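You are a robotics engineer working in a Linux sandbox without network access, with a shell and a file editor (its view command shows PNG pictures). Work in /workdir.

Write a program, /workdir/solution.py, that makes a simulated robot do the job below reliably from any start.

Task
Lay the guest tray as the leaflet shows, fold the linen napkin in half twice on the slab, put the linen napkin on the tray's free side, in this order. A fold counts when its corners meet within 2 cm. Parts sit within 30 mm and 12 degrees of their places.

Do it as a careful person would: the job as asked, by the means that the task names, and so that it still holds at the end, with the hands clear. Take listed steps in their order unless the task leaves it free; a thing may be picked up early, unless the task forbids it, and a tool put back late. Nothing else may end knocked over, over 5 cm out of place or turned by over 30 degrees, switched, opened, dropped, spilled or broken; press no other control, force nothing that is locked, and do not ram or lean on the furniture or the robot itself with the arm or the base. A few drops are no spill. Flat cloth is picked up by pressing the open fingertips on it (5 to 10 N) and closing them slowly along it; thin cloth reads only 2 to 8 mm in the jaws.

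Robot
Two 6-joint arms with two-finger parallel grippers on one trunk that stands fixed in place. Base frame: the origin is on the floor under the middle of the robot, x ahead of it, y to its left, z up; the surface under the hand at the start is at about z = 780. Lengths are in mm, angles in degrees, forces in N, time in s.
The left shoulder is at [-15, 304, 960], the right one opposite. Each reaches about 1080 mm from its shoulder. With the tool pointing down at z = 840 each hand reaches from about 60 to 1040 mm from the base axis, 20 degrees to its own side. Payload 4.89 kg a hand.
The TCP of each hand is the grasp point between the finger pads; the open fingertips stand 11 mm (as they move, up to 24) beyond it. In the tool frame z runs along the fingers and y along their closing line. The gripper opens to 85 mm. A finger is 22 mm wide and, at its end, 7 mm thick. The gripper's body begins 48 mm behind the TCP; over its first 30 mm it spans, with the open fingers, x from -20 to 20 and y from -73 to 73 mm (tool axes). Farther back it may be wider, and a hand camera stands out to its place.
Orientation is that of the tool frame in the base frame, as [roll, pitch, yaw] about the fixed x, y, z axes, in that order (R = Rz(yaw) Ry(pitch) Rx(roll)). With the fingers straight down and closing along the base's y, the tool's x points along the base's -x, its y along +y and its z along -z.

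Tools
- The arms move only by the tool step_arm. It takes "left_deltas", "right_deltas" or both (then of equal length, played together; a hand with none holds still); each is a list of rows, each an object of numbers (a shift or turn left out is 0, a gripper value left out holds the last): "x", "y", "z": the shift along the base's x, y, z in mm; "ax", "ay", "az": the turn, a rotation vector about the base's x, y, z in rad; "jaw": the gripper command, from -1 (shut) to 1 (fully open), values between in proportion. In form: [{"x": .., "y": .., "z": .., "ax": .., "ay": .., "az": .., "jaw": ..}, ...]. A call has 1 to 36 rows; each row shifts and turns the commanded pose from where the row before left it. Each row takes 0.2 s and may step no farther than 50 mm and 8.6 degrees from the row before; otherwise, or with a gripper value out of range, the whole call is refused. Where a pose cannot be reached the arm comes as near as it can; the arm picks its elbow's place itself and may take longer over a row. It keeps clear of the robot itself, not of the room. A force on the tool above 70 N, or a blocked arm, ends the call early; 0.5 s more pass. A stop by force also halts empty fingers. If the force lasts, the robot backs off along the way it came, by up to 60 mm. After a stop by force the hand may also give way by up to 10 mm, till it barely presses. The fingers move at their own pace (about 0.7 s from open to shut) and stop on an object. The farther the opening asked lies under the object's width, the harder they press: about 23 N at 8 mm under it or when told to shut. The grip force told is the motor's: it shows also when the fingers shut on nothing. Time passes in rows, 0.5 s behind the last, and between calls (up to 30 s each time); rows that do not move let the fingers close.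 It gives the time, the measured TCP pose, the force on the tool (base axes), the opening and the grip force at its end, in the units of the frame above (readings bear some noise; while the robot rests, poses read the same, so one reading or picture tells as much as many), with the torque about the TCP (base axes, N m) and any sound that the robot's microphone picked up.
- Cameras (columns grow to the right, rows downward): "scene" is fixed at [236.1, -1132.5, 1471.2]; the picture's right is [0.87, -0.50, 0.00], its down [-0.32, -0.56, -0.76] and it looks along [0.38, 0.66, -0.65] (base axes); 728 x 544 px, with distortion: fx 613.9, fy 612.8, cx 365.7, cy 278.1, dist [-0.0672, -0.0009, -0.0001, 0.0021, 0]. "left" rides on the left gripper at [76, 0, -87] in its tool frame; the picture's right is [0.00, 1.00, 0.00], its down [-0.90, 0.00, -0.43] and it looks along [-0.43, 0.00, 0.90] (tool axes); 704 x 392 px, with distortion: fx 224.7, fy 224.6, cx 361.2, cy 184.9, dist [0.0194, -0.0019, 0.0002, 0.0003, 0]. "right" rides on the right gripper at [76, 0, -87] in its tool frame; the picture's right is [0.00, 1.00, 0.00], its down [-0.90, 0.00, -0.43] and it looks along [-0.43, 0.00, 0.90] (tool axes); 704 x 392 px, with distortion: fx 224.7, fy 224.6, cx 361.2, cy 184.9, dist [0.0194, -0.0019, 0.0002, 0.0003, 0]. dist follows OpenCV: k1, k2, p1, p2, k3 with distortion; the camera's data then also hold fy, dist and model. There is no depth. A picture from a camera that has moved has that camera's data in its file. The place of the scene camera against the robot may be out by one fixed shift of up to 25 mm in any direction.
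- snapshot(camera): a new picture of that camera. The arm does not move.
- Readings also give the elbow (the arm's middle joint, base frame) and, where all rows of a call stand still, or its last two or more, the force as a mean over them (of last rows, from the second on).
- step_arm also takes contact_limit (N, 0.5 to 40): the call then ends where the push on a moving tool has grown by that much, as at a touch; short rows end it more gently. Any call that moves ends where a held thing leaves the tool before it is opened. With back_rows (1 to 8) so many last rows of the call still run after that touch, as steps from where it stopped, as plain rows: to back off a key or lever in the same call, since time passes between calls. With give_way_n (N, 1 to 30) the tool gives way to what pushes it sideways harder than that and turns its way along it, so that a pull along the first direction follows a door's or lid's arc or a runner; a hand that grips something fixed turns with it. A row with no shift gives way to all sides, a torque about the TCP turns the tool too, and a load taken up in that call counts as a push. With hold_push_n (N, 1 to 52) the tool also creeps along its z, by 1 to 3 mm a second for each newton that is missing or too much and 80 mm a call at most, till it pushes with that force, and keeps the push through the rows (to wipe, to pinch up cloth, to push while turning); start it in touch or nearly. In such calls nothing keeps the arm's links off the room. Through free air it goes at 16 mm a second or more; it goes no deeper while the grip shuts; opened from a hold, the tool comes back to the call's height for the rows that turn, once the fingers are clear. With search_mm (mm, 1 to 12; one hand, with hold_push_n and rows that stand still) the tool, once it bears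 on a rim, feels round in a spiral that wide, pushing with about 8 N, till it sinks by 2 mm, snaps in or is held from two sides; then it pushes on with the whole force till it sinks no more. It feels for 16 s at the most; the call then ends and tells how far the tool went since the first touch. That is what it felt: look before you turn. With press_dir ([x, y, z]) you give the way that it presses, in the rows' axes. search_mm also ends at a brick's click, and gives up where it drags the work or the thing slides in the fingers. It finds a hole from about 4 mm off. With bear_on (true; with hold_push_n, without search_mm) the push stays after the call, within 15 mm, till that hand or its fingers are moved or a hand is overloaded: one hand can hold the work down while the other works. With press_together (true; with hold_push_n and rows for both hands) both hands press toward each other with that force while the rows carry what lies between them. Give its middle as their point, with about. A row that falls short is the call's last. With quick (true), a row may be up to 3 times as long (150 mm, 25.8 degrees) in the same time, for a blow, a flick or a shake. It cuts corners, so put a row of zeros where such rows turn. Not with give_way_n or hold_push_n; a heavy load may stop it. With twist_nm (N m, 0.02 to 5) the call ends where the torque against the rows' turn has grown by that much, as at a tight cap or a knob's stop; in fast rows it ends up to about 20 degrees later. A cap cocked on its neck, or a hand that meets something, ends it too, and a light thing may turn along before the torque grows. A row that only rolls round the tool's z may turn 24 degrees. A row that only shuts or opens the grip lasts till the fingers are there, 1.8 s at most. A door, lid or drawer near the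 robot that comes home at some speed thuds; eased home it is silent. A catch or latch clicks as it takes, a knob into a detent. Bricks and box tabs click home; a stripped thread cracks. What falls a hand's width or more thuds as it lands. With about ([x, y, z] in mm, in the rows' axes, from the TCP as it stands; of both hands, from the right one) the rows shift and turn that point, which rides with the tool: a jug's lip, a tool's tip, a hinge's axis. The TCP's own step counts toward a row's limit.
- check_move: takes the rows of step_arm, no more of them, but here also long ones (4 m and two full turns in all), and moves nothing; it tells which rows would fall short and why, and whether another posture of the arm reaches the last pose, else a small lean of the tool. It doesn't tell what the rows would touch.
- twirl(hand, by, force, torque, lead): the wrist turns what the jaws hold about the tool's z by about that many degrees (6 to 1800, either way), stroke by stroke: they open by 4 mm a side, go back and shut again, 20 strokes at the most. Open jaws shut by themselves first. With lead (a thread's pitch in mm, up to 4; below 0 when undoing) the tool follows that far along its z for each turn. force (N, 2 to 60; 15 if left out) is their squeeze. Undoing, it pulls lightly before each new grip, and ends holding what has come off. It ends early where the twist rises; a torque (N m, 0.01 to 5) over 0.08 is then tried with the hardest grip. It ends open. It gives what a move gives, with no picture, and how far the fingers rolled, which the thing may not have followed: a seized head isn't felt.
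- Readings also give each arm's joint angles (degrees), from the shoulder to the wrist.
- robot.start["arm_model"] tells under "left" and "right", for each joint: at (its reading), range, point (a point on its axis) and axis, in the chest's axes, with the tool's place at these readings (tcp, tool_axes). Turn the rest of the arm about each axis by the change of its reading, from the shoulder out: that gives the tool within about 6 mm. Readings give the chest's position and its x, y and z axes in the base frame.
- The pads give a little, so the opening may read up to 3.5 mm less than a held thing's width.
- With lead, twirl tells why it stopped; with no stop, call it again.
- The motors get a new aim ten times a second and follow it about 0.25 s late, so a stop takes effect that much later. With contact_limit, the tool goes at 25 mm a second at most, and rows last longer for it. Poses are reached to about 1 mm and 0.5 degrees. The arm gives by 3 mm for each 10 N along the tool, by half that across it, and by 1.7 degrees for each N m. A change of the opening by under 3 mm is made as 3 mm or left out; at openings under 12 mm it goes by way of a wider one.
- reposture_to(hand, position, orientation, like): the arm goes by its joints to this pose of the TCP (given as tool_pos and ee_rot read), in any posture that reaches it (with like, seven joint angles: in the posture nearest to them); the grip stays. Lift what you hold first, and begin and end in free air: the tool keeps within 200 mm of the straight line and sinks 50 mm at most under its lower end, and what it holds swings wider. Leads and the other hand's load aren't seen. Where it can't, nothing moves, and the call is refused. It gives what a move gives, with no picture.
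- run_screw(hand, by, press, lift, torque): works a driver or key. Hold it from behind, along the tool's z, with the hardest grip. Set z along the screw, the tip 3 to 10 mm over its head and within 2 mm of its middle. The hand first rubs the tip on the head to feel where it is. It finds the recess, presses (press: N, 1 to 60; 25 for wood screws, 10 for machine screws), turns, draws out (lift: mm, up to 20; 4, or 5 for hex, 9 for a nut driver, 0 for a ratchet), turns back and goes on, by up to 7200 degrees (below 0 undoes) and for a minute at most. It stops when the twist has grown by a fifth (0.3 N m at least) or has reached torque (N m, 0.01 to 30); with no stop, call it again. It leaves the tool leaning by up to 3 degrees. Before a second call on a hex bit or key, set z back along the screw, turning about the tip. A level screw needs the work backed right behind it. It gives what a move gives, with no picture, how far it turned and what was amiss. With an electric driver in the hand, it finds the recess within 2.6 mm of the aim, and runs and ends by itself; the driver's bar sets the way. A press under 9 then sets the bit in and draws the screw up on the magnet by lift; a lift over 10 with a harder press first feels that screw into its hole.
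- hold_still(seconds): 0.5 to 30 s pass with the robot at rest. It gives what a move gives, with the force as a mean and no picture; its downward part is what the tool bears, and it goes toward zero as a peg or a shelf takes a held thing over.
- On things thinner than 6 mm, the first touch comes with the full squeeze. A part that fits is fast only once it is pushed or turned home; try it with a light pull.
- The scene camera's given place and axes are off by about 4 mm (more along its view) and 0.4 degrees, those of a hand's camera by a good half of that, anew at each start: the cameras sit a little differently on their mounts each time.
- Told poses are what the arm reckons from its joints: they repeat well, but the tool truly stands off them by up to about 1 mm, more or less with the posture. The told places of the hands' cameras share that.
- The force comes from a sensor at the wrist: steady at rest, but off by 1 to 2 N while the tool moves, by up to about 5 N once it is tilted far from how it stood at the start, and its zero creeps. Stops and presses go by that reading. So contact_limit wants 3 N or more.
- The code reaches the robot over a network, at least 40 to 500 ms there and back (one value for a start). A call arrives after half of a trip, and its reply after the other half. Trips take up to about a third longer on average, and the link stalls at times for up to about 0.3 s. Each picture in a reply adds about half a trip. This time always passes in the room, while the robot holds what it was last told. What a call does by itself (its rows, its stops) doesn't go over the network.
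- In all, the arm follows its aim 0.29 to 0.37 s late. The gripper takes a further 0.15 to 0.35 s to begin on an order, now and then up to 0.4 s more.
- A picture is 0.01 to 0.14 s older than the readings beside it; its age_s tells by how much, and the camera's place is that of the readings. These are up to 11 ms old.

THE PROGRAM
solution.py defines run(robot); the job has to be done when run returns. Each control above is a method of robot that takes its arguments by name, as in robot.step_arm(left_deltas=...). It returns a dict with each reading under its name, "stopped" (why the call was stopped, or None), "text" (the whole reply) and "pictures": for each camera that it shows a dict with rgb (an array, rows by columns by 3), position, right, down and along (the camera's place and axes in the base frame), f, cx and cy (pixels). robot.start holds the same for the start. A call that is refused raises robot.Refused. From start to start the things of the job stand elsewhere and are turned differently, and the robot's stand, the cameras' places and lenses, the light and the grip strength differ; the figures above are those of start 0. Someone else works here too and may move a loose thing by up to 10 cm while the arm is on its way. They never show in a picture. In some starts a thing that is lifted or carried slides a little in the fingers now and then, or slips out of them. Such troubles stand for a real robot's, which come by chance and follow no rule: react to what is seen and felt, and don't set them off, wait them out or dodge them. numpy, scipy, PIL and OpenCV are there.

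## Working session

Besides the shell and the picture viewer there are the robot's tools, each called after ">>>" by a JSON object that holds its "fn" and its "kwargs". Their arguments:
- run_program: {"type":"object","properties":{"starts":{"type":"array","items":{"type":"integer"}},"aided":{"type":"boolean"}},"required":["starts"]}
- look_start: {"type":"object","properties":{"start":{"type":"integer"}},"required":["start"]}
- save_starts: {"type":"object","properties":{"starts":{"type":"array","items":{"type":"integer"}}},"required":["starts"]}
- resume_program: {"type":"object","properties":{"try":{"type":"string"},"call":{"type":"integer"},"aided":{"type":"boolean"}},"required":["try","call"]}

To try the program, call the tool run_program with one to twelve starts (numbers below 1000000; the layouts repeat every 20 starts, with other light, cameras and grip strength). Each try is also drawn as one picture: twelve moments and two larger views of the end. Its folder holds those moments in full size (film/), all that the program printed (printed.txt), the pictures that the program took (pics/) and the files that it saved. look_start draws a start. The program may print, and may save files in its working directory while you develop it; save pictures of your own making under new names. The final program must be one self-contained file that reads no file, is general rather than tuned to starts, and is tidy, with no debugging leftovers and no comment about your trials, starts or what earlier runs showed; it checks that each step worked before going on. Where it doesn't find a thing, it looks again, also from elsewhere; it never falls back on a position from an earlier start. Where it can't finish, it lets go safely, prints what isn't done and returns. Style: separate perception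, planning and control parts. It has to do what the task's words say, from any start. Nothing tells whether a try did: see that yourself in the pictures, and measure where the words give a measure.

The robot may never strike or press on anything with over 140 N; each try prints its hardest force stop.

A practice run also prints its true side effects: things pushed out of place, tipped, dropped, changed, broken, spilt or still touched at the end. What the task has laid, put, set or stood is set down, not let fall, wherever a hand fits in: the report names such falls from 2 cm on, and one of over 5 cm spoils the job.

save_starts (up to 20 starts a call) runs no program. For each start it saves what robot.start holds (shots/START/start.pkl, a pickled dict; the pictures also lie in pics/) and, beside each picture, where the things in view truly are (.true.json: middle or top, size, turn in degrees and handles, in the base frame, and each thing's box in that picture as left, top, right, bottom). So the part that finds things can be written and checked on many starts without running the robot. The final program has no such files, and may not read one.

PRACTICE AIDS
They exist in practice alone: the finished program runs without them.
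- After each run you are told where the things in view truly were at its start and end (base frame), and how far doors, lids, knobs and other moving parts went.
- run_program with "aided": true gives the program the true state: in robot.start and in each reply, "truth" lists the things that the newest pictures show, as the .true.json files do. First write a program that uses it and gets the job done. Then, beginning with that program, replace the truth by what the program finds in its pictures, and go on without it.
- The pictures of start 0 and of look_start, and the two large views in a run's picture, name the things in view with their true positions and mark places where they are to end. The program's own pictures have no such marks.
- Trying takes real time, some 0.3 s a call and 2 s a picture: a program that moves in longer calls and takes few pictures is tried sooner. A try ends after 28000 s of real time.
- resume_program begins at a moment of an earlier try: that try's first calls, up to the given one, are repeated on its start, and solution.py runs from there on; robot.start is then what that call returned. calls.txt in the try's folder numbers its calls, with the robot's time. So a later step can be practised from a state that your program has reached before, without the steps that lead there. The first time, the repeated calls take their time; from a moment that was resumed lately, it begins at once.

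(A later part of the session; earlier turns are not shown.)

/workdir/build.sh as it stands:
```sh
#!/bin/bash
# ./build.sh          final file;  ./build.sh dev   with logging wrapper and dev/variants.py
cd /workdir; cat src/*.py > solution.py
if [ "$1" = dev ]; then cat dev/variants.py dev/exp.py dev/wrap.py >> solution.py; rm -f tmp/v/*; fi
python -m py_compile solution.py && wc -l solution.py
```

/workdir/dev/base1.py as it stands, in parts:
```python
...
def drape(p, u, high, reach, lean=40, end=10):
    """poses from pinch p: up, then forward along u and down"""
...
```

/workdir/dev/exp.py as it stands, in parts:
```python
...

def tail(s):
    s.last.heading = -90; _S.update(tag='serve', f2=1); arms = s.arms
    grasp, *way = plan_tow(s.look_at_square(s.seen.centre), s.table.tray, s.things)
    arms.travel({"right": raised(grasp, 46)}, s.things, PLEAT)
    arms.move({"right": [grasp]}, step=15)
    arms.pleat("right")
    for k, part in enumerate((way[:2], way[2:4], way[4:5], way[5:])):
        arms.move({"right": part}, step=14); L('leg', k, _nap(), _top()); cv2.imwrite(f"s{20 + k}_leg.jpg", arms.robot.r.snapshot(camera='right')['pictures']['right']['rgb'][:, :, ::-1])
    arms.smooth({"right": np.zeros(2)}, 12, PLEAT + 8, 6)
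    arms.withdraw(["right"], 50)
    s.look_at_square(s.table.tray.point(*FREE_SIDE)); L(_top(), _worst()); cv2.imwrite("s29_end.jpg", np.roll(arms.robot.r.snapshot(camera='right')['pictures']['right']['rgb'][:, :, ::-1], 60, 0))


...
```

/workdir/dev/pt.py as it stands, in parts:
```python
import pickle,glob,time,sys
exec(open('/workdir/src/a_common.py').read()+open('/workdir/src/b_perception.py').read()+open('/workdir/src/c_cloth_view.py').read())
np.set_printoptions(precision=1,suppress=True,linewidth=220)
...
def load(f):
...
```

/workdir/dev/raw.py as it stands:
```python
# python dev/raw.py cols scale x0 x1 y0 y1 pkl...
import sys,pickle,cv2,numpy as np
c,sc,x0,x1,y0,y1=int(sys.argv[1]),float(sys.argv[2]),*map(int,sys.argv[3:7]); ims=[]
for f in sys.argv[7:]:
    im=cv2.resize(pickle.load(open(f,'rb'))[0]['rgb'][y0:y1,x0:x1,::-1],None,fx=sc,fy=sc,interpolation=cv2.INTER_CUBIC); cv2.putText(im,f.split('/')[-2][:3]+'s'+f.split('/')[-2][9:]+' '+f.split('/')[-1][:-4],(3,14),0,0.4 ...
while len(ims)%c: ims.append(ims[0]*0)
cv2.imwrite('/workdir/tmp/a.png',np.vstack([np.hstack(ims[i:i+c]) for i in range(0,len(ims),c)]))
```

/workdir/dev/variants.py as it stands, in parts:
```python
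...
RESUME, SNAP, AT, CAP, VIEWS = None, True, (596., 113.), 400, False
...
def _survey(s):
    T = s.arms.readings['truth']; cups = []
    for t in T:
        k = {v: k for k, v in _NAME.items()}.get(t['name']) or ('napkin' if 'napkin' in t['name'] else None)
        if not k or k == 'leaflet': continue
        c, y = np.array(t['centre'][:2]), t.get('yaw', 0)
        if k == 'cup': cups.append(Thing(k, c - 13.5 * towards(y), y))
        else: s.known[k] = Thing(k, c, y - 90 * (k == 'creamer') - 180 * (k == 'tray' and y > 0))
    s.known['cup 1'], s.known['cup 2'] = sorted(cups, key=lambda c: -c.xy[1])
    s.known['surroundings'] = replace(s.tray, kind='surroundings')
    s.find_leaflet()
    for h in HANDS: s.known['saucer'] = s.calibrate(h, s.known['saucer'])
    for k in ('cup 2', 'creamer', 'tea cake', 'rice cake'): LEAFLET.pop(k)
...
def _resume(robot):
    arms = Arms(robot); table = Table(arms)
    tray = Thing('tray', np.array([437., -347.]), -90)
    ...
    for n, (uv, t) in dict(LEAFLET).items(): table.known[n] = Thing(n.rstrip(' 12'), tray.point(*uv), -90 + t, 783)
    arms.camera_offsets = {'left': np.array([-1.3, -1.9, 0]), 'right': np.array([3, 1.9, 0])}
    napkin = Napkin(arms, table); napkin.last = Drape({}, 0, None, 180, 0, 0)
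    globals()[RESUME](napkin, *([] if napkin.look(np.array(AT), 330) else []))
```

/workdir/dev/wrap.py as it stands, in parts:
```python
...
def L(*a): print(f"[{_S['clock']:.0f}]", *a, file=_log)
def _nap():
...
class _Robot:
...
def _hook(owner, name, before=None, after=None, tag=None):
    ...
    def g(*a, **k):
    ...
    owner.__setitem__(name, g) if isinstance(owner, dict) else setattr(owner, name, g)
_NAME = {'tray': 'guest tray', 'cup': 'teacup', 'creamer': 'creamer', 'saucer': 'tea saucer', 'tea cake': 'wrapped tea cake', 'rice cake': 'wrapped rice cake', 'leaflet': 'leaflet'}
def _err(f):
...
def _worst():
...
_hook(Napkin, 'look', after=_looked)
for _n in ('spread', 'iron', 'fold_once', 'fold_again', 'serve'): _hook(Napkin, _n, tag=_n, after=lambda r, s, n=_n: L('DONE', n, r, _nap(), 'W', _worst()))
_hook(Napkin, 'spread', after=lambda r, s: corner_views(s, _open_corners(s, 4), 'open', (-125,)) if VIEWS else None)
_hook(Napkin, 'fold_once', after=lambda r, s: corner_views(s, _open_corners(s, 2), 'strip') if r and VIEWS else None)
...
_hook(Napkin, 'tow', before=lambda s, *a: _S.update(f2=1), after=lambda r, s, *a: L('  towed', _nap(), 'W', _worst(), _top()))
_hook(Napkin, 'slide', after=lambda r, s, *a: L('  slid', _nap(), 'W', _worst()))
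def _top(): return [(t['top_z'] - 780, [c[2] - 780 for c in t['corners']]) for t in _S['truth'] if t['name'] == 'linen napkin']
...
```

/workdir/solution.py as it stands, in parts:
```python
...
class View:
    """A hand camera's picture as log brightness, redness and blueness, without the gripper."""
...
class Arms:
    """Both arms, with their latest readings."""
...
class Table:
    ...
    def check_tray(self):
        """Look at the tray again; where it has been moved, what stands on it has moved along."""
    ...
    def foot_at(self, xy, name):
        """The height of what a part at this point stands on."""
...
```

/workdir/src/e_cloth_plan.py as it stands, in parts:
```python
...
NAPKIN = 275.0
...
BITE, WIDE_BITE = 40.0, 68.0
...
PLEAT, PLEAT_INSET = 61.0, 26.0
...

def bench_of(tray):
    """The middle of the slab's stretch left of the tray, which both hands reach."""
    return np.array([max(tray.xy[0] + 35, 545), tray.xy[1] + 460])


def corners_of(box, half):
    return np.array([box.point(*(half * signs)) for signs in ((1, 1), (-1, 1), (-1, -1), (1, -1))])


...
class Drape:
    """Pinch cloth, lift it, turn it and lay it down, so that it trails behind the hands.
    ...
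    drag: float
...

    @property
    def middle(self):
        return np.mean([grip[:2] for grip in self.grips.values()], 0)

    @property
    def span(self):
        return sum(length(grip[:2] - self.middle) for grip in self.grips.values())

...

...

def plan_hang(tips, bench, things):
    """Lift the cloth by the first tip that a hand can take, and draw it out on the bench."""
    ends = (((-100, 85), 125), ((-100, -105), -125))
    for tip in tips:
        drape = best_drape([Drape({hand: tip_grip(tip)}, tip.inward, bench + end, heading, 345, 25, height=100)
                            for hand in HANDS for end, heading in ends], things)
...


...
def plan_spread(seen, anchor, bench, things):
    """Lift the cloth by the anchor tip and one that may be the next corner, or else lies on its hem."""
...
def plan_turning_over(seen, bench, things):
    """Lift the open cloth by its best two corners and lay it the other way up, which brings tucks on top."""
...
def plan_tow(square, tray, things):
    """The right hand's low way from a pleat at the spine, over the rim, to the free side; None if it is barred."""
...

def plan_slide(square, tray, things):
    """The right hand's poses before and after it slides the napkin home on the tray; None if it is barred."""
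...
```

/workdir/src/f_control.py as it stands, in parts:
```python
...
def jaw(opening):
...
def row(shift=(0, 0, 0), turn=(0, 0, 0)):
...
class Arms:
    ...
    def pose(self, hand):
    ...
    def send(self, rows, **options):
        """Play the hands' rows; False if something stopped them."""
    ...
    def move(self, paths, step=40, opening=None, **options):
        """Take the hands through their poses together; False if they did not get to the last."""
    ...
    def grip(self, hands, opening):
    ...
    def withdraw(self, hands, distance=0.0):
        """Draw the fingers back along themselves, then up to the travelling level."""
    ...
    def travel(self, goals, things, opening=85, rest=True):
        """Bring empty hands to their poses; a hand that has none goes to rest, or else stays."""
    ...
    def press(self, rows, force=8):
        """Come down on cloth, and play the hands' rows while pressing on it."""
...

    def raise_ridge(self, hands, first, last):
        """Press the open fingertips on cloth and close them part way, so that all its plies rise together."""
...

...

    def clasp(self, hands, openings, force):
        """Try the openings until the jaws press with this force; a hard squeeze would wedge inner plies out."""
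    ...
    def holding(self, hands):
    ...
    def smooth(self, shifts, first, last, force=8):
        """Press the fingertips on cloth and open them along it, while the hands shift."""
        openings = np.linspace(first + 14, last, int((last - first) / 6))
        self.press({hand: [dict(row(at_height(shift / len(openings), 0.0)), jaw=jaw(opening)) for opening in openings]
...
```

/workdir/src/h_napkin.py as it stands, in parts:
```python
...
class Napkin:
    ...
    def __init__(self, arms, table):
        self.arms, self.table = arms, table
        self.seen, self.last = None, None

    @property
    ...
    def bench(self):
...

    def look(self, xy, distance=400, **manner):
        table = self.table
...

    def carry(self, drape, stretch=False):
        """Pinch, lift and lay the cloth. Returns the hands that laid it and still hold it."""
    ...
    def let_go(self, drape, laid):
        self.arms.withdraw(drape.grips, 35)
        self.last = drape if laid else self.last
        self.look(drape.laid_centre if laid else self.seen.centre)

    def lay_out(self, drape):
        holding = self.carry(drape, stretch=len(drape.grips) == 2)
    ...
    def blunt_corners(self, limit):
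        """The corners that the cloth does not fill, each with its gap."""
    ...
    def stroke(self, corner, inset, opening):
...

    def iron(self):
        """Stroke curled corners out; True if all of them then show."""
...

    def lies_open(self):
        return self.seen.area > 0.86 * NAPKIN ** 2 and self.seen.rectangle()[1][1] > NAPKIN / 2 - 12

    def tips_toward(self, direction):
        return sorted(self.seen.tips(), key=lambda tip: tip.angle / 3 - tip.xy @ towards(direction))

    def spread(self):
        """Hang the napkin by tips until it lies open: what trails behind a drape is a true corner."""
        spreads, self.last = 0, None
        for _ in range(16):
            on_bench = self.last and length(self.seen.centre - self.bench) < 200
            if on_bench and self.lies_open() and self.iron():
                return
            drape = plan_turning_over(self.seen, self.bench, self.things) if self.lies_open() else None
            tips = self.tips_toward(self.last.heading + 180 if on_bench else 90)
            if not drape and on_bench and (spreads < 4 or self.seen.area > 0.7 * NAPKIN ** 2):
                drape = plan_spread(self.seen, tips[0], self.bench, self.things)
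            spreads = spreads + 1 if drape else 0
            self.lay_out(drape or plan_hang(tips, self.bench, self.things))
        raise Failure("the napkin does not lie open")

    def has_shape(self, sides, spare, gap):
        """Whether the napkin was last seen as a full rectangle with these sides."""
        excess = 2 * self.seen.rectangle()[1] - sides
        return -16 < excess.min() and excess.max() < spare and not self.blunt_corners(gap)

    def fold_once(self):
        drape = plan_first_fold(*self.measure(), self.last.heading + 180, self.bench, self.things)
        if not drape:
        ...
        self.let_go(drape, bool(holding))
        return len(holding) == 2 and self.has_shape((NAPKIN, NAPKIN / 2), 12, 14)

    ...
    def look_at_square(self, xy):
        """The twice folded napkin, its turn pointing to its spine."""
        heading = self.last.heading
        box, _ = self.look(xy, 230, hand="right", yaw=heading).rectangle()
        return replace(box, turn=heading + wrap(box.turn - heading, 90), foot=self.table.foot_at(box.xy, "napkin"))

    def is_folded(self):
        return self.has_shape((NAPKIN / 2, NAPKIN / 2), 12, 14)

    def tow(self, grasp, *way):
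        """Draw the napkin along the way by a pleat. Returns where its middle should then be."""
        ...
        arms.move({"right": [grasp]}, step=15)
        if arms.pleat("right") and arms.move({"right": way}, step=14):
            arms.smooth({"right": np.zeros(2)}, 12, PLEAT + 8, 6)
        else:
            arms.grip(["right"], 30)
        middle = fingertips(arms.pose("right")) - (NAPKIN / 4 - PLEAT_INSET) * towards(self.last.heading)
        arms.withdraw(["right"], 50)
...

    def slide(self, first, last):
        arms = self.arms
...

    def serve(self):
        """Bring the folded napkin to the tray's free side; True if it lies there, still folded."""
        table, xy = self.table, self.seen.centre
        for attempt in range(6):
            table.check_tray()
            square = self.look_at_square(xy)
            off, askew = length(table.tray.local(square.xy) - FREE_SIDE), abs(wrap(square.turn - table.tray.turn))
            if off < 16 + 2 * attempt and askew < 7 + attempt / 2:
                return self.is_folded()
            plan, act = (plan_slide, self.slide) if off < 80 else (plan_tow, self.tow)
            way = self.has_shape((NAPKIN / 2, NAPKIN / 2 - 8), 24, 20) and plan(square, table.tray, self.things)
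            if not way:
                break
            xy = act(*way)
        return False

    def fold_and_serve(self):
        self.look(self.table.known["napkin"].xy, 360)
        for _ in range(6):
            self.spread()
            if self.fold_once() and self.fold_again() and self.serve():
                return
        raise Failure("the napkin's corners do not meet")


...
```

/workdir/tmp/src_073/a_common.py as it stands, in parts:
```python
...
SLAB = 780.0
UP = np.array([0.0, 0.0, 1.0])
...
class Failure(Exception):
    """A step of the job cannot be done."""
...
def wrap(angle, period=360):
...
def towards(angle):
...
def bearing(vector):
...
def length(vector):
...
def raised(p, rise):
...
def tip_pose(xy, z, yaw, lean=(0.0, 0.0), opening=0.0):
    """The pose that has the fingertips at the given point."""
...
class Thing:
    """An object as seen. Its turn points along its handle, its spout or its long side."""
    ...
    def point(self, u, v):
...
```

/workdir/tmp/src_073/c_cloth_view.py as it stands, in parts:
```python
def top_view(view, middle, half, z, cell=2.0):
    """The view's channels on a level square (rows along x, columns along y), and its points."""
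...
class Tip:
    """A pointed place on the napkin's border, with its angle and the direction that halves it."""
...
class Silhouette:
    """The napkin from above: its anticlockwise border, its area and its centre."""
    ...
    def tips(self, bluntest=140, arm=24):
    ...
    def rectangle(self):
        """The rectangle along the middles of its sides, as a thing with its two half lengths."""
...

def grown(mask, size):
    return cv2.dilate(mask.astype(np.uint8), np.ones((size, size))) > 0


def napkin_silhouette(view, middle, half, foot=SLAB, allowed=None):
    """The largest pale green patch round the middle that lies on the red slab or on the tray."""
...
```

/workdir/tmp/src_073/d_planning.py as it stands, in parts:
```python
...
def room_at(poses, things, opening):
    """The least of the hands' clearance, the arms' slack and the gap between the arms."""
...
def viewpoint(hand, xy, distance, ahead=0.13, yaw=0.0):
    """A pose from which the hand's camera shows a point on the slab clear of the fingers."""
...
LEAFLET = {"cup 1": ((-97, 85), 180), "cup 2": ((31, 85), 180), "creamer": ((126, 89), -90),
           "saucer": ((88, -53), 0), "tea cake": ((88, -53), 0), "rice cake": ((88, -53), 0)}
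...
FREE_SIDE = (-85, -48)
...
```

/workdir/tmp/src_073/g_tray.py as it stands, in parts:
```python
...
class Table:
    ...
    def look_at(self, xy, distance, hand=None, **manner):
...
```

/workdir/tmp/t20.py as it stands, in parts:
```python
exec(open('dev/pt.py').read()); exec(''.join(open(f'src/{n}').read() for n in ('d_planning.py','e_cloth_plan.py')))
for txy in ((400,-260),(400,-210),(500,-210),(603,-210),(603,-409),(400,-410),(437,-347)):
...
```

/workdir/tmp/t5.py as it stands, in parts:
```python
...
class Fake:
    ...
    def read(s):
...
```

```bash
cd /workdir; python - <<'E'
p='src/f_control.py'; s=open(p).read()
a=s.index('    def raise_ridge('); b=s.index('    def clasp(')
s=s[:a]+'''    def work_jaws(self, hands, first, last):
        """Press the fingertips on cloth, which then follows them as they close or open."""
        openings = np.linspace(first, last, 1 + int(abs(last - first) / 4))[1:]
        self.press({hand: [{"jaw": jaw(opening)} for opening in openings] + [row()] * 2 for hand in hands})

    def raise_ridge(self, hands, first, last):
        self.work_jaws(hands, first, last)
        self.send({hand: [row(3 * UP), row(), row()] for hand in hands})

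    def gather(self, hands):
        """Take hold of two plies. A crease made first lets the wide bite raise them as one ridge."""
        self.send({hand: [row(7 * UP), row(), {"jaw": jaw(BITE + 1)}] for hand in hands})
        self.work_jaws(hands, BITE, 12)
        self.smooth({hand: np.zeros(2) for hand in hands}, 14, BITE + 3)
        self.send({hand: [row(7 * UP), row(), {"jaw": jaw(WIDE_BITE)}] + [row()] * 3 + [row(-6 * UP)] for hand in hands})
        self.raise_ridge(hands, WIDE_BITE, 12)
        return self.clasp(hands, (4.0, 9, 3.0), 1.5)

    def pleat(self, hand):
        """Take hold of four plies."""
        self.raise_ridge([hand], PLEAT, 16)
        return self.clasp([hand], (12, 8, 4, 0), 4.5) and self.holding([hand])

    def haul(self, hand, way):
        """Follow the way with held cloth, and grip harder if it slackens; True if it got there."""
        for _ in range(3):
            if self.move({hand: way}, step=14):
                return True
            self.grip([hand], 0)
            if not self.holding([hand]):
                break
            way = [p for p in way if length(p[:2] - way[-1][:2]) <= length(self.pose(hand)[:2] - way[-1][:2])]
        return False

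'''+s[b:]
s=s.replace("np.linspace(first + 14, last, int((last - first) / 6))","np.linspace(max(first + 5, 14), last, round((last - first) / 6))")
open(p,'w').write(s)

p='src/c_cloth_view.py'; s=open(p).read()
s=s.replace('''

def grown(mask''','''
    def overhangs(self, along):
        """How far the cloth near each corner stands out over the two sides that lie across a direction."""
        box, half = self.rectangle()
        if abs(wrap(box.turn - along, 180)) > 45:
            box, half = replace(box, turn=box.turn + 90), half[::-1]
        local = replace(box, turn=along + wrap(box.turn - along, 180)).local(self.border)
        return np.array([np.max((local * signs - half)[length(local * signs - half) < 22, 0], initial=-22)
                         for signs in CORNER_SIGNS])


def grown(mask''')
s=s.replace('''def top_view(''','''CORNER_SIGNS = np.array([(1, 1), (-1, 1), (-1, -1), (1, -1)])


def top_view(''',1)
open(p,'w').write(s)

p='src/e_cloth_plan.py'; s=open(p).read()
s=s.replace("for signs in ((1, 1), (-1, 1), (-1, -1), (1, -1))])","for signs in CORNER_SIGNS])")
s=s.replace('''def plan_hang(tips, bench, things):
    """Lift the cloth by the first tip that a hand can take, and draw it out on the bench."""
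    ends = (((-100, 85), 125), ((-100, -105), -125))
    for tip in tips:
''','''def plan_hang(seen, tips, bench, things):
    """Lift the cloth by the first tip that a hand can take, or else anywhere, and draw it out on the bench."""
    ends = (((-100, 85), 125), ((-100, -105), -125))
    others = [Tip(xy + share * (seen.centre - xy), 180, bearing(seen.centre - xy), 0)
              for share in (0, 0.4) for xy in seen.border[::len(seen.border) // 12]]
    for tip in tips + others:
''')
s=s.replace('''def plan_slide(''','''def plan_smoothing(square, open_side, things):
    """Strokes that draw the upper plies taut toward the open corner: each a pose and the way to go."""
    strokes = []
    for (u, v), direction in STROKES:
        way = square.turn + open_side * direction
        yaw = square.turn + wrap(way + 90 - square.turn, 180)
        p = tip_pose(square.point(u, open_side * v), square.foot + 14, yaw, opening=STROKE[0])
        if room_at({"right": p}, things, STROKE[1]) > 0:
            strokes.append((p, (STROKE[1] - STROKE[0]) / 2 * towards(way)))
    return strokes


def plan_slide(''')
s=s.replace('''

def bench_of(''','''# Smoothing the folded napkin: the jaws' first and last opening, and each stroke's place and direction on it.
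STROKE, STROKES = (58, 83), (((23, 45), 180), ((-35, 5), 90))


def bench_of(''',1)
open(p,'w').write(s)

p='src/h_napkin.py'; s=open(p).read()
s=s.replace("self.seen, self.last = None, None","self.seen, self.last = None, None\n        self.open_side, self.setbacks = 1, 0")
s=s.replace('''    def look(self, xy''','''    @property
    def leeway(self):
        """By how much the checks ease toward what the job allows, once the cloth has been handled a lot."""
        return np.clip(0.6 * (self.setbacks - 3), 0, 4)

    def look(self, xy''',1)
s=s.replace('''    def carry(self, drape''','''    def curled_corners(self, limit):
        """The corners that stand up, as told by how far they shift between views from two sides."""
        box, half = self.seen.rectangle()
        along = 90 + wrap(box.turn, 90)
        views = [self.table.look_at(box.xy + aside * towards(along), 390, ahead=0.17, yaw=along - 90) for aside in (-190, 190)]
        seen = [napkin_silhouette(view, box.xy, 300, allowed=self.table.is_slab) for view in views]
        if not all(seen):
            return []
        parallax = (views[1].position - views[0].position)[:2] @ towards(along) / (views[0].position[2] - SLAB)
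        heights = (seen[0].overhangs(along) - seen[1].overhangs(along)) * CORNER_SIGNS[:, 0] / parallax
        corners = corners_of(replace(box, turn=along), half if abs(wrap(box.turn - along, 180)) < 45 else half[::-1])
        return [(corner, height) for corner, height in zip(corners, heights) if height > limit]

    def carry(self, drape''',1)
a=s.index('    def iron(self)'); b=s.index('    def lies_open(')
s=s[:a]+'''    def press_curls(self, limit):
        """Stroke corners down that stand up; True if none is left."""
        for _ in range(2):
            corners = self.curled_corners(limit + self.leeway)
            if not corners:
                return True
            for corner, _ in corners:
                self.stroke(corner, 35, 0)
            self.look(self.seen.centre)
        return not self.curled_corners(limit + 2 + self.leeway)

    def iron(self):
        """Stroke the corners out; True if the napkin then lies flat and square."""
        for inset, opening, limit in ((52, 0, 7), (40, 26, 9), (35, 0, 9)):
            corners = self.blunt_corners(limit)
            for corner, gap in corners:
                self.stroke(corner, max(inset, 2 * gap + 10), opening)
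            if corners:
                self.look(self.seen.centre)
            if not self.lies_open() or self.blunt_corners(22) and opening:
                return False

        def is_square():
            return self.has_shape((NAPKIN, NAPKIN), 13, 12, 9)

        return is_square() and self.press_curls(8) and is_square()

'''+s[b:]
s=s.replace('''            if on_bench and self.lies_open() and self.iron():
                return
''','''            if on_bench and self.lies_open():
                if self.iron():
                    return
                self.setbacks += 1
''')
s=s.replace("plan_hang(tips, self.bench","plan_hang(self.seen, tips, self.bench")
a=s.index('    def has_shape('); b=s.index('    def fold_once(')
s=s[:a]+'''    def has_shape(self, sides, under, over, gap):
        """Whether the napkin was last seen as a full rectangle with about these sides."""
        excess = 2 * self.seen.rectangle()[1] - sides
        return max(-excess.min() - under, excess.max() - over) < self.leeway and not self.blunt_corners(gap + self.leeway)

'''+s[b:]
s=s.replace("return len(holding) == 2 and self.has_shape((NAPKIN, NAPKIN / 2), 12, 14)","""self.open_side = -np.sign(towards(drape.heading)[0])
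        return len(holding) == 2 and self.has_shape((NAPKIN, NAPKIN / 2), 10, 8, 10) and self.press_curls(10)""")
s=s.replace("self.has_shape((NAPKIN / 2, NAPKIN / 2), 12, 14)","self.has_shape((NAPKIN / 2, NAPKIN / 2), 6, 10, 5.5)")
s=s.replace("self.has_shape((NAPKIN / 2, NAPKIN / 2 - 8), 24, 20)","self.has_shape((NAPKIN / 2, NAPKIN / 2), 20, 16, 16)")
s=s.replace('''arms.move({"right": way}, step=14):
            arms.smooth({"right": np.zeros(2)}, 12, PLEAT + 8, 6)''','''arms.haul("right", way):
            arms.smooth({"right": np.zeros(2)}, 12, PLEAT + 16, 6)''')
s=s.replace('''    def slide(self''','''    def smooth_out(self, square):
        arms = self.arms
        for p, shift in plan_smoothing(square, self.open_side, self.things):
            arms.travel({"right": raised(p, 46)}, self.things, STROKE[0])
            arms.move({"right": [p]}, step=15)
            arms.smooth({"right": shift}, *STROKE, 6)
            arms.withdraw(["right"], 50)

    def slide(self''')
s=s.replace('''                return self.is_folded()
            plan, act''','''                if smoothings and self.is_folded() or smoothings == 2:
                    return self.is_folded()
                self.smooth_out(square)
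                xy, smoothings = square.xy, smoothings + 1
                continue
            plan, act''')
s=s.replace("table, xy = self.table, self.seen.centre\n        for attempt in range(6):","table, xy, smoothings = self.table, self.seen.centre, 0\n        for attempt in range(8):")
s=s.replace("if off < 16 + 2 * attempt and askew < 7 + attempt / 2:","if off < 15 + 1.5 * attempt and askew < 6.5 + attempt / 2:")
s=s.replace('''                return
        raise Failure("the napkin's corners''','''                return
            self.setbacks += 1
        raise Failure("the napkin's corners''')
open(p,'w').write(s)

open('dev/exp.py','w').write('''

def tail(s):
    s.last.heading = -90; s.open_side = 1; _S.update(tag='serve', f2=1); arms = s.arms
    def shot(n):
        sq = s.look_at_square(s.table.tray.point(*FREE_SIDE)); L('SHOT', n, _nap(), 'W', _worst(), _top()); return sq
    s.tow(*plan_tow(s.look_at_square(s.seen.centre), s.table.tray, s.things))
    sq = shot('towed')
    for st in SEQ:
        globals()['STROKES'] = (st,); s.smooth_out(sq); sq = shot(st)
''')
p='dev/wrap.py'; s=open(p).read()
s='\n'.join(l for l in s.split('\n') if 'corner_views' not in l)
s=s.replace("_hook(Napkin, 'slide'","""_hook(Silhouette, 'overhangs', after=lambda r, s, a: L('    over', round(a), r, s.whole))
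_hook(Napkin, 'curled_corners', after=lambda r, s, l: L('  curls', [(c.round().tolist(), round(h)) for c, h in r], _nap()))
_hook(Napkin, 'smooth_out', after=lambda r, s, *a: L('  smoothed', _nap(), 'W', _worst(), _top()))
_hook(Napkin, 'slide'""")
open(p,'w').write(s)
p='dev/variants.py'; s=open(p).read().split('\n')
s[0]="VARIANTS = [dict(SEQ=q) for q in ([((23, 45), 180), ((-35, 5), 90)], [((20, 18), 142), ((-10, 28), 142)])]"; s[1]="RESUME, SNAP, AT, CAP, VIEWS = 'tail', False, (392., 38.), 400, False"
open(p,'w').write('\n'.join(s))
E
./build.sh dev; awk '$0 ~ / 34[0-9]\./ || $0 ~ / 35[0-9]\./' runs/074_start102/calls.txt | cut -c1-140; head -3 runs/074_start102/calls.txt | cut -c1-200
cat > tmp/t22.py <<'E'
exec(open('dev/pt.py').read()); exec(''.join(open(f'src/{n}').read() for n in ('d_planning.py','e_cloth_plan.py')))
import time
for txy in ((400,-260),(400,-210),(603,-210),(603,-409),(400,-410),(437,-347)):
    tray=Thing('tray',np.array(txy,float),-90); things=[tray,replace(tray,kind='surroundings'),Thing('leaflet',tray.point(-100,278),-90)]+[Thing(n.rstrip(' 12'),tray.point(*uv),-90+t,783+{'tea cake':6,'rice cake':28}.get(n,0)) for n,(uv,t) in LEAFLET.items()]
    sq=Thing('napkin',tray.point(*FREE_SIDE),-90,783); B=bench_of(tray)
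    print(txy,[[round(room_at({'right':p},things,83)) for p,_ in plan_smoothing(sq,s,things)] for s in (1,-1)],end=' ')
    for u in (-85,-150,-200,-250):
        q=Thing('n',tray.point(u,-48),-90); C=corners_of(q,np.array([66,66.])); border=np.vstack([np.linspace(C[i-1],C[i],90)[1:] for i in range(4)])
        seen=Silhouette(border,132**2,q.xy,True); t=time.time()
        try: d=plan_hang(seen,seen.tips(),B,things); print([(h,tray.local(np.array(g[:2])).round().tolist()) for h,g in d.grips.items()],round(time.time()-t,1),end=' ')
        except Failure: print('FAIL',end=' ')
    print([[round(room_at({h:viewpoint(h,xy,390,.17,y)},things,85)) for xy in (B+a*towards(90+y) for a in (-190,190)) for h in ['left' if xy[1]>-30 else 'right']] for y in (0,22,-40)])
E
python tmp/t22.py
```

```text
1733 solution.py
127 340.5 s step_arm
128 340.7 s snapshot
129 344.4 s step_arm
130 344.5 s snapshot
131 348.2 s step_arm
132 348.4 s snapshot
133 350.4 s step_arm
134 352.1 s step_arm
135 353.9 s step_arm
1 4.2 s step_arm
2 4.6 s snapshot
3 8.7 s step_arm
(400, -260) [[11], [21]] [('left', [-40.0, -3.0])] 0.3 [('left', [-105.0, -93.0])] 0.4 [('right', [-245.0, -3.0])] 0.3 [('left', [-295.0, -3.0])] 0.3 [[122, 122], [122, 122], [122, 122]]
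(400, -210) [[11], [21]] [('left', [-40.0, -3.0])] 0.3 [('left', [-105.0, -93.0])] 0.3 [('left', [-245.0, -3.0])] 0.3 [('left', [-295.0, -3.0])] 0.4 [[122, 122], [122, 122], [122, 122]]
(603, -210) [[11], [21]] [('left', [-40.0, -3.0])] 0.3 [('left', [-105.0, -93.0])] 0.4 [('left', [-245.0, -3.0])] 0.4 [('left', [-295.0, -3.0])] 0.3 [[122, 122], [77, 122], [122, 107]]
(603, -409) [[11], [21]] [('right', [-40.0, -3.0])] 0.2 [('left', [-105.0, -93.0])] 0.4 [('right', [-245.0, -3.0])] 0.3 [('right', [-295.0, -3.0])] 0.4 [[122, 12], [94, 12], [122, 12]]
(400, -410) [[8, 11], [21]] [('right', [-40.0, -3.0])] 0.3 [('left', [-105.0, -93.0])] 0.5 [('right', [-245.0, -3.0])] 0.3 [('right', [-295.0, -3.0])] 0.3 [[122, 12], [122, 12], [122, 12]]
(437, -347) [[11], [21]] [('right', [-40.0, -3.0])] 0.3 [('left', [-105.0, -93.0])] 0.4 [('right', [-245.0, -3.0])] 0.3 [('right', [-295.0, -3.0])] 0.3 [[122, 58], [122, 58], [122, 58]]
```

```bash
cd /workdir; python - <<'E'
p='src/e_cloth_plan.py'; s=open(p).read()
a=s.index("        yaw = square.turn + wrap(way + 90"); b=s.index("    return strokes")
s=s[:a]+'''        yaw = wrap(way + 90 + 45, 180) - 45
        p = tip_pose(square.point(u, open_side * v), square.foot + 14, yaw, opening=STROKE[0])
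        if room_at({"right": p}, things, STROKE[1]) > 0:
            strokes.append((p, (STROKE[1] - STROKE[0]) / 2 * towards(way)))
'''+s[b:]
s=s.replace("wrap(way + 90 + 45, 180) - 45","wrap(way + 110, 180) - 20")
open(p,'w').write(s)
E
sed -i 's/^    for u in (-85,-150,-200,-250):/    for u in ():/; s/^import time/import time; STROKES+=(((20,18),142),((-10,28),142))/' tmp/t22.py; python tmp/t22.py; ./build.sh dev
```

```text
(400, -260) [[26, 11, 11, 17], [24, 21, 24, 17]] [[122, 122], [122, 122], [122, 122]]
(400, -210) [[26, 11, 11, 17], [24, 21, 24, 17]] [[122, 122], [122, 122], [122, 122]]
(603, -210) [[26, 11, 11, 17], [24, 21, 24, 17]] [[122, 122], [77, 122], [122, 107]]
(603, -409) [[26, 11, 11, 17], [24, 21, 24, 17]] [[122, 12], [94, 12], [122, 12]]
(400, -410) [[26, 11, 11, 17], [21, 8, 8]] [[122, 12], [122, 12], [122, 12]]
(437, -347) [[26, 11, 11, 17], [24, 21, 24, 17]] [[122, 58], [122, 58], [122, 58]]
1733 solution.py
```

>>> {"fn": "resume_program", "kwargs": {"try": "074_start102", "call": 131, "aided": true}}

```text
start 102: the program ran to its end; ended at 415 s after 31 calls; force stops 0; side effects: none; picture: runs/075_start102/film.png
truly, at the start (base frame, mm): guest tray middle [437.0, -347.0, 792.0], turned -90.0 degrees; teacup middle [696.0, -632.0, 811.0], turned -34.0 degrees; teacup middle [569.0, -28.0, 811.0], turned -29.0 degrees; creamer middle [690.0, -482.0, 813.0], turned -109.0 degrees; tea saucer middle [395.0, 29.0, 791.0], turned -94.0 degrees; wrapped tea cake middle [663.0, -391.0, 791.0], turned -94.0 degrees; wrapped rice cake middle [654.0, -300.0, 791.0], turned -98.0 degrees; linen napkin middle [330.0, -763.0, 796.0], its own corners [[367.0, -757.0, 781.0], [330.0, -845.0, 781.0], [382.0, -753.0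, 801.0], [352.0, -623.0, 781.0]], 27% lying open; slab top [770.0, -250.0, 780.0], turned -90.0 degrees; tray's free side top [390.0, -262.0, 782.0], turned -90.0 degrees; leaflet middle [874.0, -268.0, 913.0], turned -95.0 degrees
truly, at the end (base frame, mm): guest tray middle [437.0, -347.0, 792.0], turned -90.0 degrees; teacup middle [696.0, -632.0, 811.0], turned -34.0 degrees; teacup middle [519.0, -241.0, 814.0], turned 91.0 degrees; creamer middle [690.0, -482.0, 813.0], turned -109.0 degrees; tea saucer middle [379.0, -435.0, 794.0], turned -94.0 degrees; wrapped tea cake middle [663.0, -391.0, 791.0], turned -94.0 degrees; wrapped rice cake middle [654.0, -300.0, 791.0], turned -98.0 degrees; linen napkin middle [391.0, -258.0, 786.0], its own corners [[450.0, -185.0, 786.0], [446.0, -188.0, 784.0], [450.0, -192.0, 787.0], [443.0, -183.0, 786.0]], 26% lying open; slab top [770.0, -250.0, 780.0], turned -90.0 degrees; tray's free side top [390.0, -262.0, 782.0], turned -90.0 degrees; large cup middle [589.0, 458.0, 814.0], turned 58.0 degrees
```

```bash
cd /workdir; ls -d runs/075*; grep -v push runs/075*/log.txt | cut -c1-200
```

```text
runs/075_start102
[0] variant 0 {'SEQ': '[((23_45)_180)_((-35_5)_90)]'} 075_start102
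[353]   seen 1 area 0.25 True rect [389.9  39.8] 87.9 [139.6 137.5] gaps [2.  1.6 1.5 4.3] [[463, 106, 781], [463, 97, 781], [463, 104, 783], [462, 106, 782]]
[357]   seen 2 area 0.25 True rect [392.4  36.1] 87.6 [138.4 134.7] gaps [0.2 1.1 0.6 2.7] [[463, 106, 781], [463, 97, 781], [463, 104, 783], [462, 106, 782]]
[368]     bite [15.6] [[463, 98, 781], [462, 90, 781], [466, 86, 782], [463, 97, 782]]
[368]       > pre12 [(61.2, 0.1), (15.6, 0.8)] [[463, 98, 781], [462, 90, 781], [466, 86, 782], [463, 97, 782]] W 12.0 top [(28.0, [1.0, 1.0, 15.0, 11.0])]
[369]       > grip12 [(61.2, 0.0), (12.9, 2.1)] [[463, 98, 781], [462, 90, 781], [466, 85, 782], [463, 97, 782]] W 13.0 top [(28.0, [3.0, 1.0, 1.0, 16.0])]
[369]       > pre8 [(61.2, 0.0), (12.9, 2.1)] [[463, 98, 781], [462, 90, 781], [466, 85, 782], [463, 97, 782]] W 13.0 top [(28.0, [3.0, 1.0, 1.0, 16.0])]
[372]       > grip8 [(61.2, 0.0), (6.1, 4.8)] [[460, 98, 782], [459, 90, 781], [460, 84, 782], [455, 98, 783]] W 15.0 top [(30.0, [14.0, 2.0, 1.0, 19.0])]
[385]   towed [[450, -185, 786], [446, -188, 784], [450, -192, 787], [443, -183, 787]] W 11.0 [(17.0, [4.0, 6.0, 4.0, 16.0])]
[387]   seen 3 area 0.24 True rect [ 388.  -262.8] 95.7 [135.6 134. ] gaps [0.9 1.4 2.5 0.1] [[450, -185, 786], [446, -188, 784], [450, -192, 787], [443, -183, 787]]
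[387] SHOT towed [[450, -185, 786], [446, -188, 784], [450, -192, 787], [443, -183, 787]] W 11.0 [(17.0, [4.0, 6.0, 4.0, 16.0])]
[399]   smoothed [[450, -185, 786], [446, -188, 784], [450, -192, 787], [443, -183, 787]] W 11.0 [(17.0, [4.0, 6.0, 4.0, 16.0])]
[402]   seen 4 area 0.24 True rect [ 387.8 -262.9] 95.7 [135.8 134.1] gaps [0.8 1.6 2.6 0.2] [[450, -185, 786], [446, -188, 784], [450, -192, 787], [443, -183, 787]]
[402] SHOT ((23, 45), 180) [[450, -185, 786], [446, -188, 784], [450, -192, 787], [443, -183, 787]] W 11.0 [(17.0, [4.0, 6.0, 4.0, 16.0])]
[413]   smoothed [[450, -185, 786], [446, -188, 784], [450, -192, 787], [443, -183, 786]] W 11.0 [(17.0, [4.0, 6.0, 4.0, 16.0])]
[415]   seen 5 area 0.24 True rect [ 387.8 -263. ] 95.7 [135.7 134.2] gaps [0.7 1.7 2.6 0. ] [[450, -185, 786], [446, -188, 784], [450, -192, 787], [443, -183, 786]]
[415] SHOT ((-35, 5), 90) [[450, -185, 786], [446, -188, 784], [450, -192, 787], [443, -183, 786]] W 11.0 [(17.0, [4.0, 6.0, 4.0, 16.0])]
[415] END cpu 2
```

```bash
cd /workdir; python - <<'E'
p='dev/exp.py'; s=open(p).read()
s=s.replace("    s.tow(*plan","    sm = arms.smooth; arms.smooth = lambda sh, a, b, f=8: sm(sh, a, 62 if a == 12 else b, f)\n    cl = arms.clasp; arms.clasp = lambda h, o, f: cl(h, (12, 8.5, 5, 0), f)\n    s.tow(*plan")
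open(p,'w').write(s)
p='dev/variants.py'; s=open(p).read().split('\n')
s[0]="VARIANTS = [dict(SEQ=q) for q in ([((23, 45), 180), ((-35, 5), 90), ((20, 18), 142), ((42, 0), 90)],)]"
open(p,'w').write('\n'.join(s))
E
./build.sh dev
```

```text
1735 solution.py
```

>>> {"fn": "resume_program", "kwargs": {"try": "074_start102", "call": 131, "aided": true}}

```text
start 102: the program ran to its end; ended at 444 s after 47 calls; force stops 0; side effects: none; picture: runs/076_start102/film.png
truly, at the start (base frame, mm): guest tray middle [437.0, -347.0, 792.0], turned -90.0 degrees; teacup middle [696.0, -632.0, 811.0], turned -34.0 degrees; teacup middle [569.0, -28.0, 811.0], turned -29.0 degrees; creamer middle [690.0, -482.0, 813.0], turned -109.0 degrees; tea saucer middle [395.0, 29.0, 791.0], turned -94.0 degrees; wrapped tea cake middle [663.0, -391.0, 791.0], turned -94.0 degrees; wrapped rice cake middle [654.0, -300.0, 791.0], turned -98.0 degrees; linen napkin middle [330.0, -763.0, 796.0], its own corners [[367.0, -757.0, 781.0], [330.0, -845.0, 781.0], [382.0, -753.0, 801.0], [352.0, -623.0, 781.0]], 27% lying open; slab top [770.0, -250.0, 780.0], turned -90.0 degrees; tray's free side top [390.0, -262.0, 782.0], turned -90.0 degrees; leaflet middle [874.0, -268.0, 913.0], turned -95.0 degrees
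truly, at the end (base frame, mm): guest tray middle [437.0, -347.0, 792.0], turned -90.0 degrees; teacup middle [696.0, -632.0, 811.0], turned -34.0 degrees; teacup middle [519.0, -241.0, 814.0], turned 91.0 degrees; creamer middle [690.0, -482.0, 813.0], turned -109.0 degrees; tea saucer middle [379.0, -435.0, 794.0], turned -94.0 degrees; wrapped tea cake middle [663.0, -391.0, 791.0], turned -94.0 degrees; wrapped rice cake middle [654.0, -300.0, 791.0], turned -98.0 degrees; linen napkin middle [393.0, -258.0, 787.0], its own corners [[453.0, -185.0, 785.0], [448.0, -188.0, 784.0], [456.0, -195.0, 785.0], [447.0, -184.0, 786.0]], 26% lying open; slab top [770.0, -250.0, 780.0], turned -90.0 degrees; tray's free side top [390.0, -262.0, 782.0], turned -90.0 degrees; large cup middle [589.0, 458.0, 814.0], turned 58.0 degrees
```

```bash
cd /workdir; grep -E "SHOT|seen|grip" runs/076*/log.txt | cut -c1-200; python dev/raw.py 5 1.6 250 480 20 260 $(ls runs/076*/p*_serve.pkl | tail -5)
```

```text
[353]   seen 1 area 0.25 True rect [389.9  39.7] 87.9 [139.4 137.4] gaps [ 0.8  1.6 -0.   3.2] [[463, 106, 781], [463, 97, 781], [463, 104, 783], [462, 106, 782]]
[357]   seen 2 area 0.25 True rect [392.6  36. ] 87.7 [138.4 134.8] gaps [0.2 1.1 0.6 2.7] [[463, 106, 781], [463, 97, 781], [463, 104, 783], [462, 106, 782]]
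[372]       > grip12 [(61.2, 0.1), (12.9, 2.1)] [[464, 99, 781], [463, 91, 781], [467, 85, 782], [464, 98, 782]] W 14.0 top [(28.0, [4.0, 1.0, 1.0, 16.0])]
[373]       > grip8 [(61.2, 0.1), (9.1, 2.4)] [[464, 98, 782], [463, 90, 781], [465, 84, 783], [462, 98, 783]] W 14.0 top [(29.0, [8.0, 2.0, 1.0, 18.0])]
[375]       > grip5 [(61.2, 0.1), (6.5, 2.8)] [[462, 98, 782], [461, 90, 781], [463, 84, 783], [459, 98, 783]] W 15.0 top [(30.0, [12.0, 2.0, 1.0, 18.0])]
[377]       > grip0 [(61.2, 0.0), (4.6, 20.8)] [[462, 98, 782], [461, 90, 781], [463, 84, 783], [459, 97, 783]] W 14.0 top [(30.0, [15.0, 2.0, 1.0, 19.0])]
[392]   seen 3 area 0.24 True rect [ 390.3 -262.4] 94.4 [136.  132.5] gaps [2.6 2.7 3.8 0.8] [[452, -185, 785], [448, -188, 784], [455, -196, 785], [446, -184, 786]]
[392] SHOT towed [[452, -185, 785], [448, -188, 784], [455, -196, 785], [446, -184, 786]] W 15.0 [(20.0, [9.0, 5.0, 4.0, 16.0])]
[408]   seen 4 area 0.24 True rect [ 390.4 -262.6] 94.5 [136.2 132.8] gaps [2.7 1.7 5.1 0.9] [[452, -185, 785], [448, -188, 784], [455, -195, 785], [446, -184, 786]]
[408] SHOT ((23, 45), 180) [[452, -185, 785], [448, -188, 784], [455, -195, 785], [446, -184, 786]] W 14.0 [(20.0, [6.0, 5.0, 4.0, 16.0])]
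[419]   seen 5 area 0.24 True rect [ 390.5 -262.3] 94.1 [135.7 132.6] gaps [2.  0.7 5.8 2.1] [[453, -185, 785], [448, -188, 784], [456, -195, 785], [447, -184, 786]]
[419] SHOT ((-35, 5), 90) [[453, -185, 785], [448, -188, 784], [456, -195, 785], [447, -184, 786]] W 14.0 [(20.0, [5.0, 5.0, 4.0, 16.0])]
[433]   seen 6 area 0.24 True rect [ 390.6 -262.3] 94.0 [135.7 132.6] gaps [1.8 1.4 5.8 1.5] [[453, -185, 785], [448, -188, 784], [456, -195, 785], [447, -184, 786]]
[433] SHOT ((20, 18), 142) [[453, -185, 785], [448, -188, 784], [456, -195, 785], [447, -184, 786]] W 14.0 [(20.0, [5.0, 5.0, 4.0, 16.0])]
[444]   seen 7 area 0.24 True rect [ 390.7 -262.2] 93.9 [135.6 132.6] gaps [1.6 0.4 5.9 1.7] [[453, -185, 785], [448, -188, 784], [456, -195, 785], [447, -184, 786]]
[444] SHOT ((42, 0), 90) [[453, -185, 785], [448, -188, 784], [456, -195, 785], [447, -184, 786]] W 14.0 [(20.0, [5.0, 5.0, 4.0, 16.0])]
```

View /workdir/tmp/a.png

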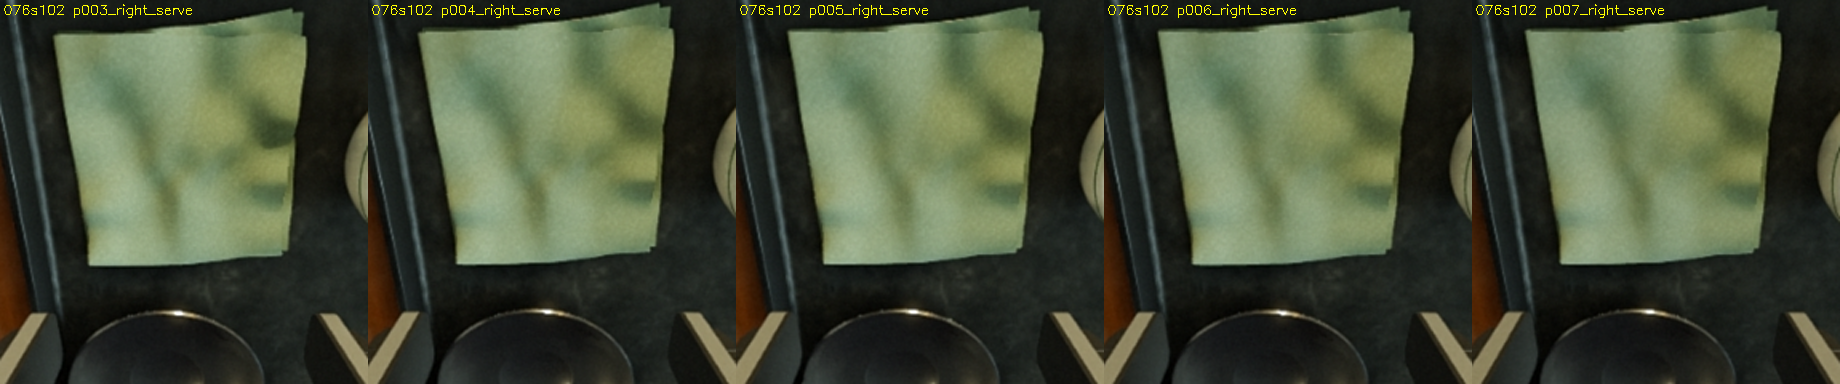

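```bash
cd /workdir; python - <<'E'
p='src/e_cloth_plan.py'; s=open(p).read()
a=s.index("def plan_smoothing("); b=s.index("def plan_slide(")
s=s[:a]+s[b:]
a=s.index("# Smoothing the folded"); b=s.index("\n\ndef bench_of(")
s=s[:a]+s[b:]
open(p,'w').write(s)

p='src/h_napkin.py'; s=open(p).read()
a=s.index("    def smooth_out("); b=s.index("    def slide(")
s=s[:a]+s[b:]
s=s.replace('''        self.seen, self.last = None, None
        self.open_side, self.setbacks = 1, 0''','''        self.seen, self.draped, self.setbacks = None, False, 0
        # The directions in which the cloth's own corners and the spine of its second fold lie.
        self.corner_side, self.spine = 90, None''')
s=s.replace('''        self.last = drape if laid else self.last
''','''        if laid:
            self.draped, self.corner_side = True, drape.heading + 180
''')
a=s.index("    def tips_toward("); b=s.index("    def has_shape(")
s=s[:a]+'''    def spread(self):
        """Hang the napkin by tips until it lies open: what trails behind a drape is a true corner."""
        spreads = 0
        for _ in range(20):
            on_bench = self.draped and length(self.seen.centre - self.bench) < 200
            if on_bench and self.lies_open():
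                if self.iron():
                    return
                self.setbacks += 1
            drape = plan_turning_over(self.seen, self.bench, self.things) if self.lies_open() else None
            tips = sorted(self.seen.tips(), key=lambda tip: tip.angle / 3 - tip.xy @ towards(self.corner_side))
            if not drape and on_bench and tips and (spreads < 4 or self.seen.area > 0.7 * NAPKIN ** 2):
                drape = plan_spread(self.seen, tips[0], self.bench, self.things)
            spreads = spreads + 1 if drape else 0
            self.lay_out(drape or plan_hang(self.seen, tips, self.bench, self.things))
        raise Failure("the napkin does not lie open")

'''+s[b:]
s=s.replace("self.last.heading + 180, self.bench","self.corner_side, self.bench")
s=s.replace("        self.open_side = -np.sign(towards(drape.heading)[0])\n","")
s=s.replace('''        self.last = drape
        self.look_at_square(drape.laid_centre if holding else self.seen.centre)
        return len(holding) == 2 and self.is_folded()
''','''        if not holding:
            self.look(self.seen.centre)
            return False
        self.draped, self.spine = False, drape.heading
        self.corner_side = self.spine + 135 * np.sign(wrap(self.corner_side - self.spine))
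        self.look_at_square(drape.laid_centre)
        return len(holding) == 2 and self.is_folded(5.5)
''')
s=s.replace('''        heading = self.last.heading
        box, _ = self.look(xy, 230, hand="right", yaw=heading).rectangle()
        return replace(box, turn=heading + wrap(box.turn - heading, 90), foot=self.table.foot_at(box.xy, "napkin"))

    def is_folded(self):
        return self.has_shape((NAPKIN / 2, NAPKIN / 2), 6, 10, 5.5)''','''        box, _ = self.look(xy, 230, hand="right", yaw=self.spine).rectangle()
        return replace(box, turn=self.spine + wrap(box.turn - self.spine, 90), foot=self.table.foot_at(box.xy, "napkin"))

    def is_folded(self, gap):
        """Plies that are out of register widen the square and leave gaps at its corners."""
        return self.has_shape((NAPKIN / 2, NAPKIN / 2), 6.5, 10, gap)''')
s=s.replace("towards(self.last.heading)","towards(self.spine)")
a=s.index("    def serve("); b=s.index("    def fold_and_serve(")
s=s[:a]+'''    def serve(self):
        """Bring the folded napkin to the tray's free side; True if it lies there, still folded."""
        table, xy = self.table, self.seen.centre
        for attempt in range(6):
            table.check_tray()
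            square = self.look_at_square(xy)
            off, askew = length(table.tray.local(square.xy) - FREE_SIDE), abs(wrap(square.turn - table.tray.turn))
            if off < 19 + attempt and askew < 8.5 + attempt / 2:
                return self.is_folded(6.5)
            plan, act = (plan_slide, self.slide) if off < 80 else (plan_tow, self.tow)
            way = self.has_shape((NAPKIN / 2, NAPKIN / 2), 20, 16, 16) and plan(square, table.tray, self.things)
            if not way:
                break
            xy = act(*way)
        return False

'''+s[b:]
s=s.replace("        for _ in range(6):\n            self.spread()","        for _ in range(9):\n            self.spread()")
open(p,'w').write(s)

open('dev/exp.py','w').write('''

_plan_tow = plan_tow
def plan_tow(square, tray, things):
    way = _plan_tow(square, tray, things)
    if way and ASKEW:
        for i in (-3, -2, -1): way[i] = way[i] + np.r_[12, 20, 0, 13, 0, 0] * (i + 4) / 3
        globals()['ASKEW'] = False
    return way
''')
p='dev/wrap.py'; s=open(p).read()
s='\n'.join(l for l in s.split('\n') if "'smooth_out'" not in l)
s=s.replace("'DONE', n, r,","'DONE', n, r, f'sb{s.setbacks}',")
open(p,'w').write(s)
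p='dev/variants.py'; s=open(p).read().split('\n')
s[0]="VARIANTS = [dict(ASKEW=i in (2, 7)) for i in range(12)]"; s[1]="RESUME, SNAP, AT, CAP, VIEWS = None, False, (392., 38.), 930, False"; s[2]="FAST = False"
open(p,'w').write('\n'.join(s).replace("napkin.last = Drape({}, 0, None, 180, 0, 0)","napkin.spine = -90"))
E
./build.sh dev; grep -n "self.last\|open_side" src/*.py; python -m pyflakes solution.py 2>/dev/null | head; cat > tmp/t23.py <<'E'
import glob,pickle
exec(''.join(open(f).read() for f in sorted(glob.glob('src/*.py'))))
np.set_printoptions(precision=1,suppress=True)
for f in ('074_start101/p024_left_fold_once','074_start101/p026_left_fold_once','074_start106/p022_left_fold_once'):
    pic,T,r=pickle.load(open(f'runs/{f}.pkl','rb'))
    class R: start=r
    a=Arms.__new__(Arms); a.readings=r
    v=View(pic,a.pose('left'),85); c=np.array([t for t in T if 'napkin' in t['name']][0]['centre'][:2])
    s=napkin_silhouette(v,c,300); b,h=s.rectangle(); al=90+wrap(b.turn,90); print(b.turn,al,s.overhangs(al))
E
python tmp/t23.py
```

```text
1707 solution.py
95.69938822734554 95.69938822734554 [ 4.2 -2.1  3.1  0.4]
112.1706749977855 112.17067499778551 [ 2.1 -0.1  2.3  0.3]
87.8083993791156 87.8083993791156 [-6.9 -0.1  4.5  0.4]
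```

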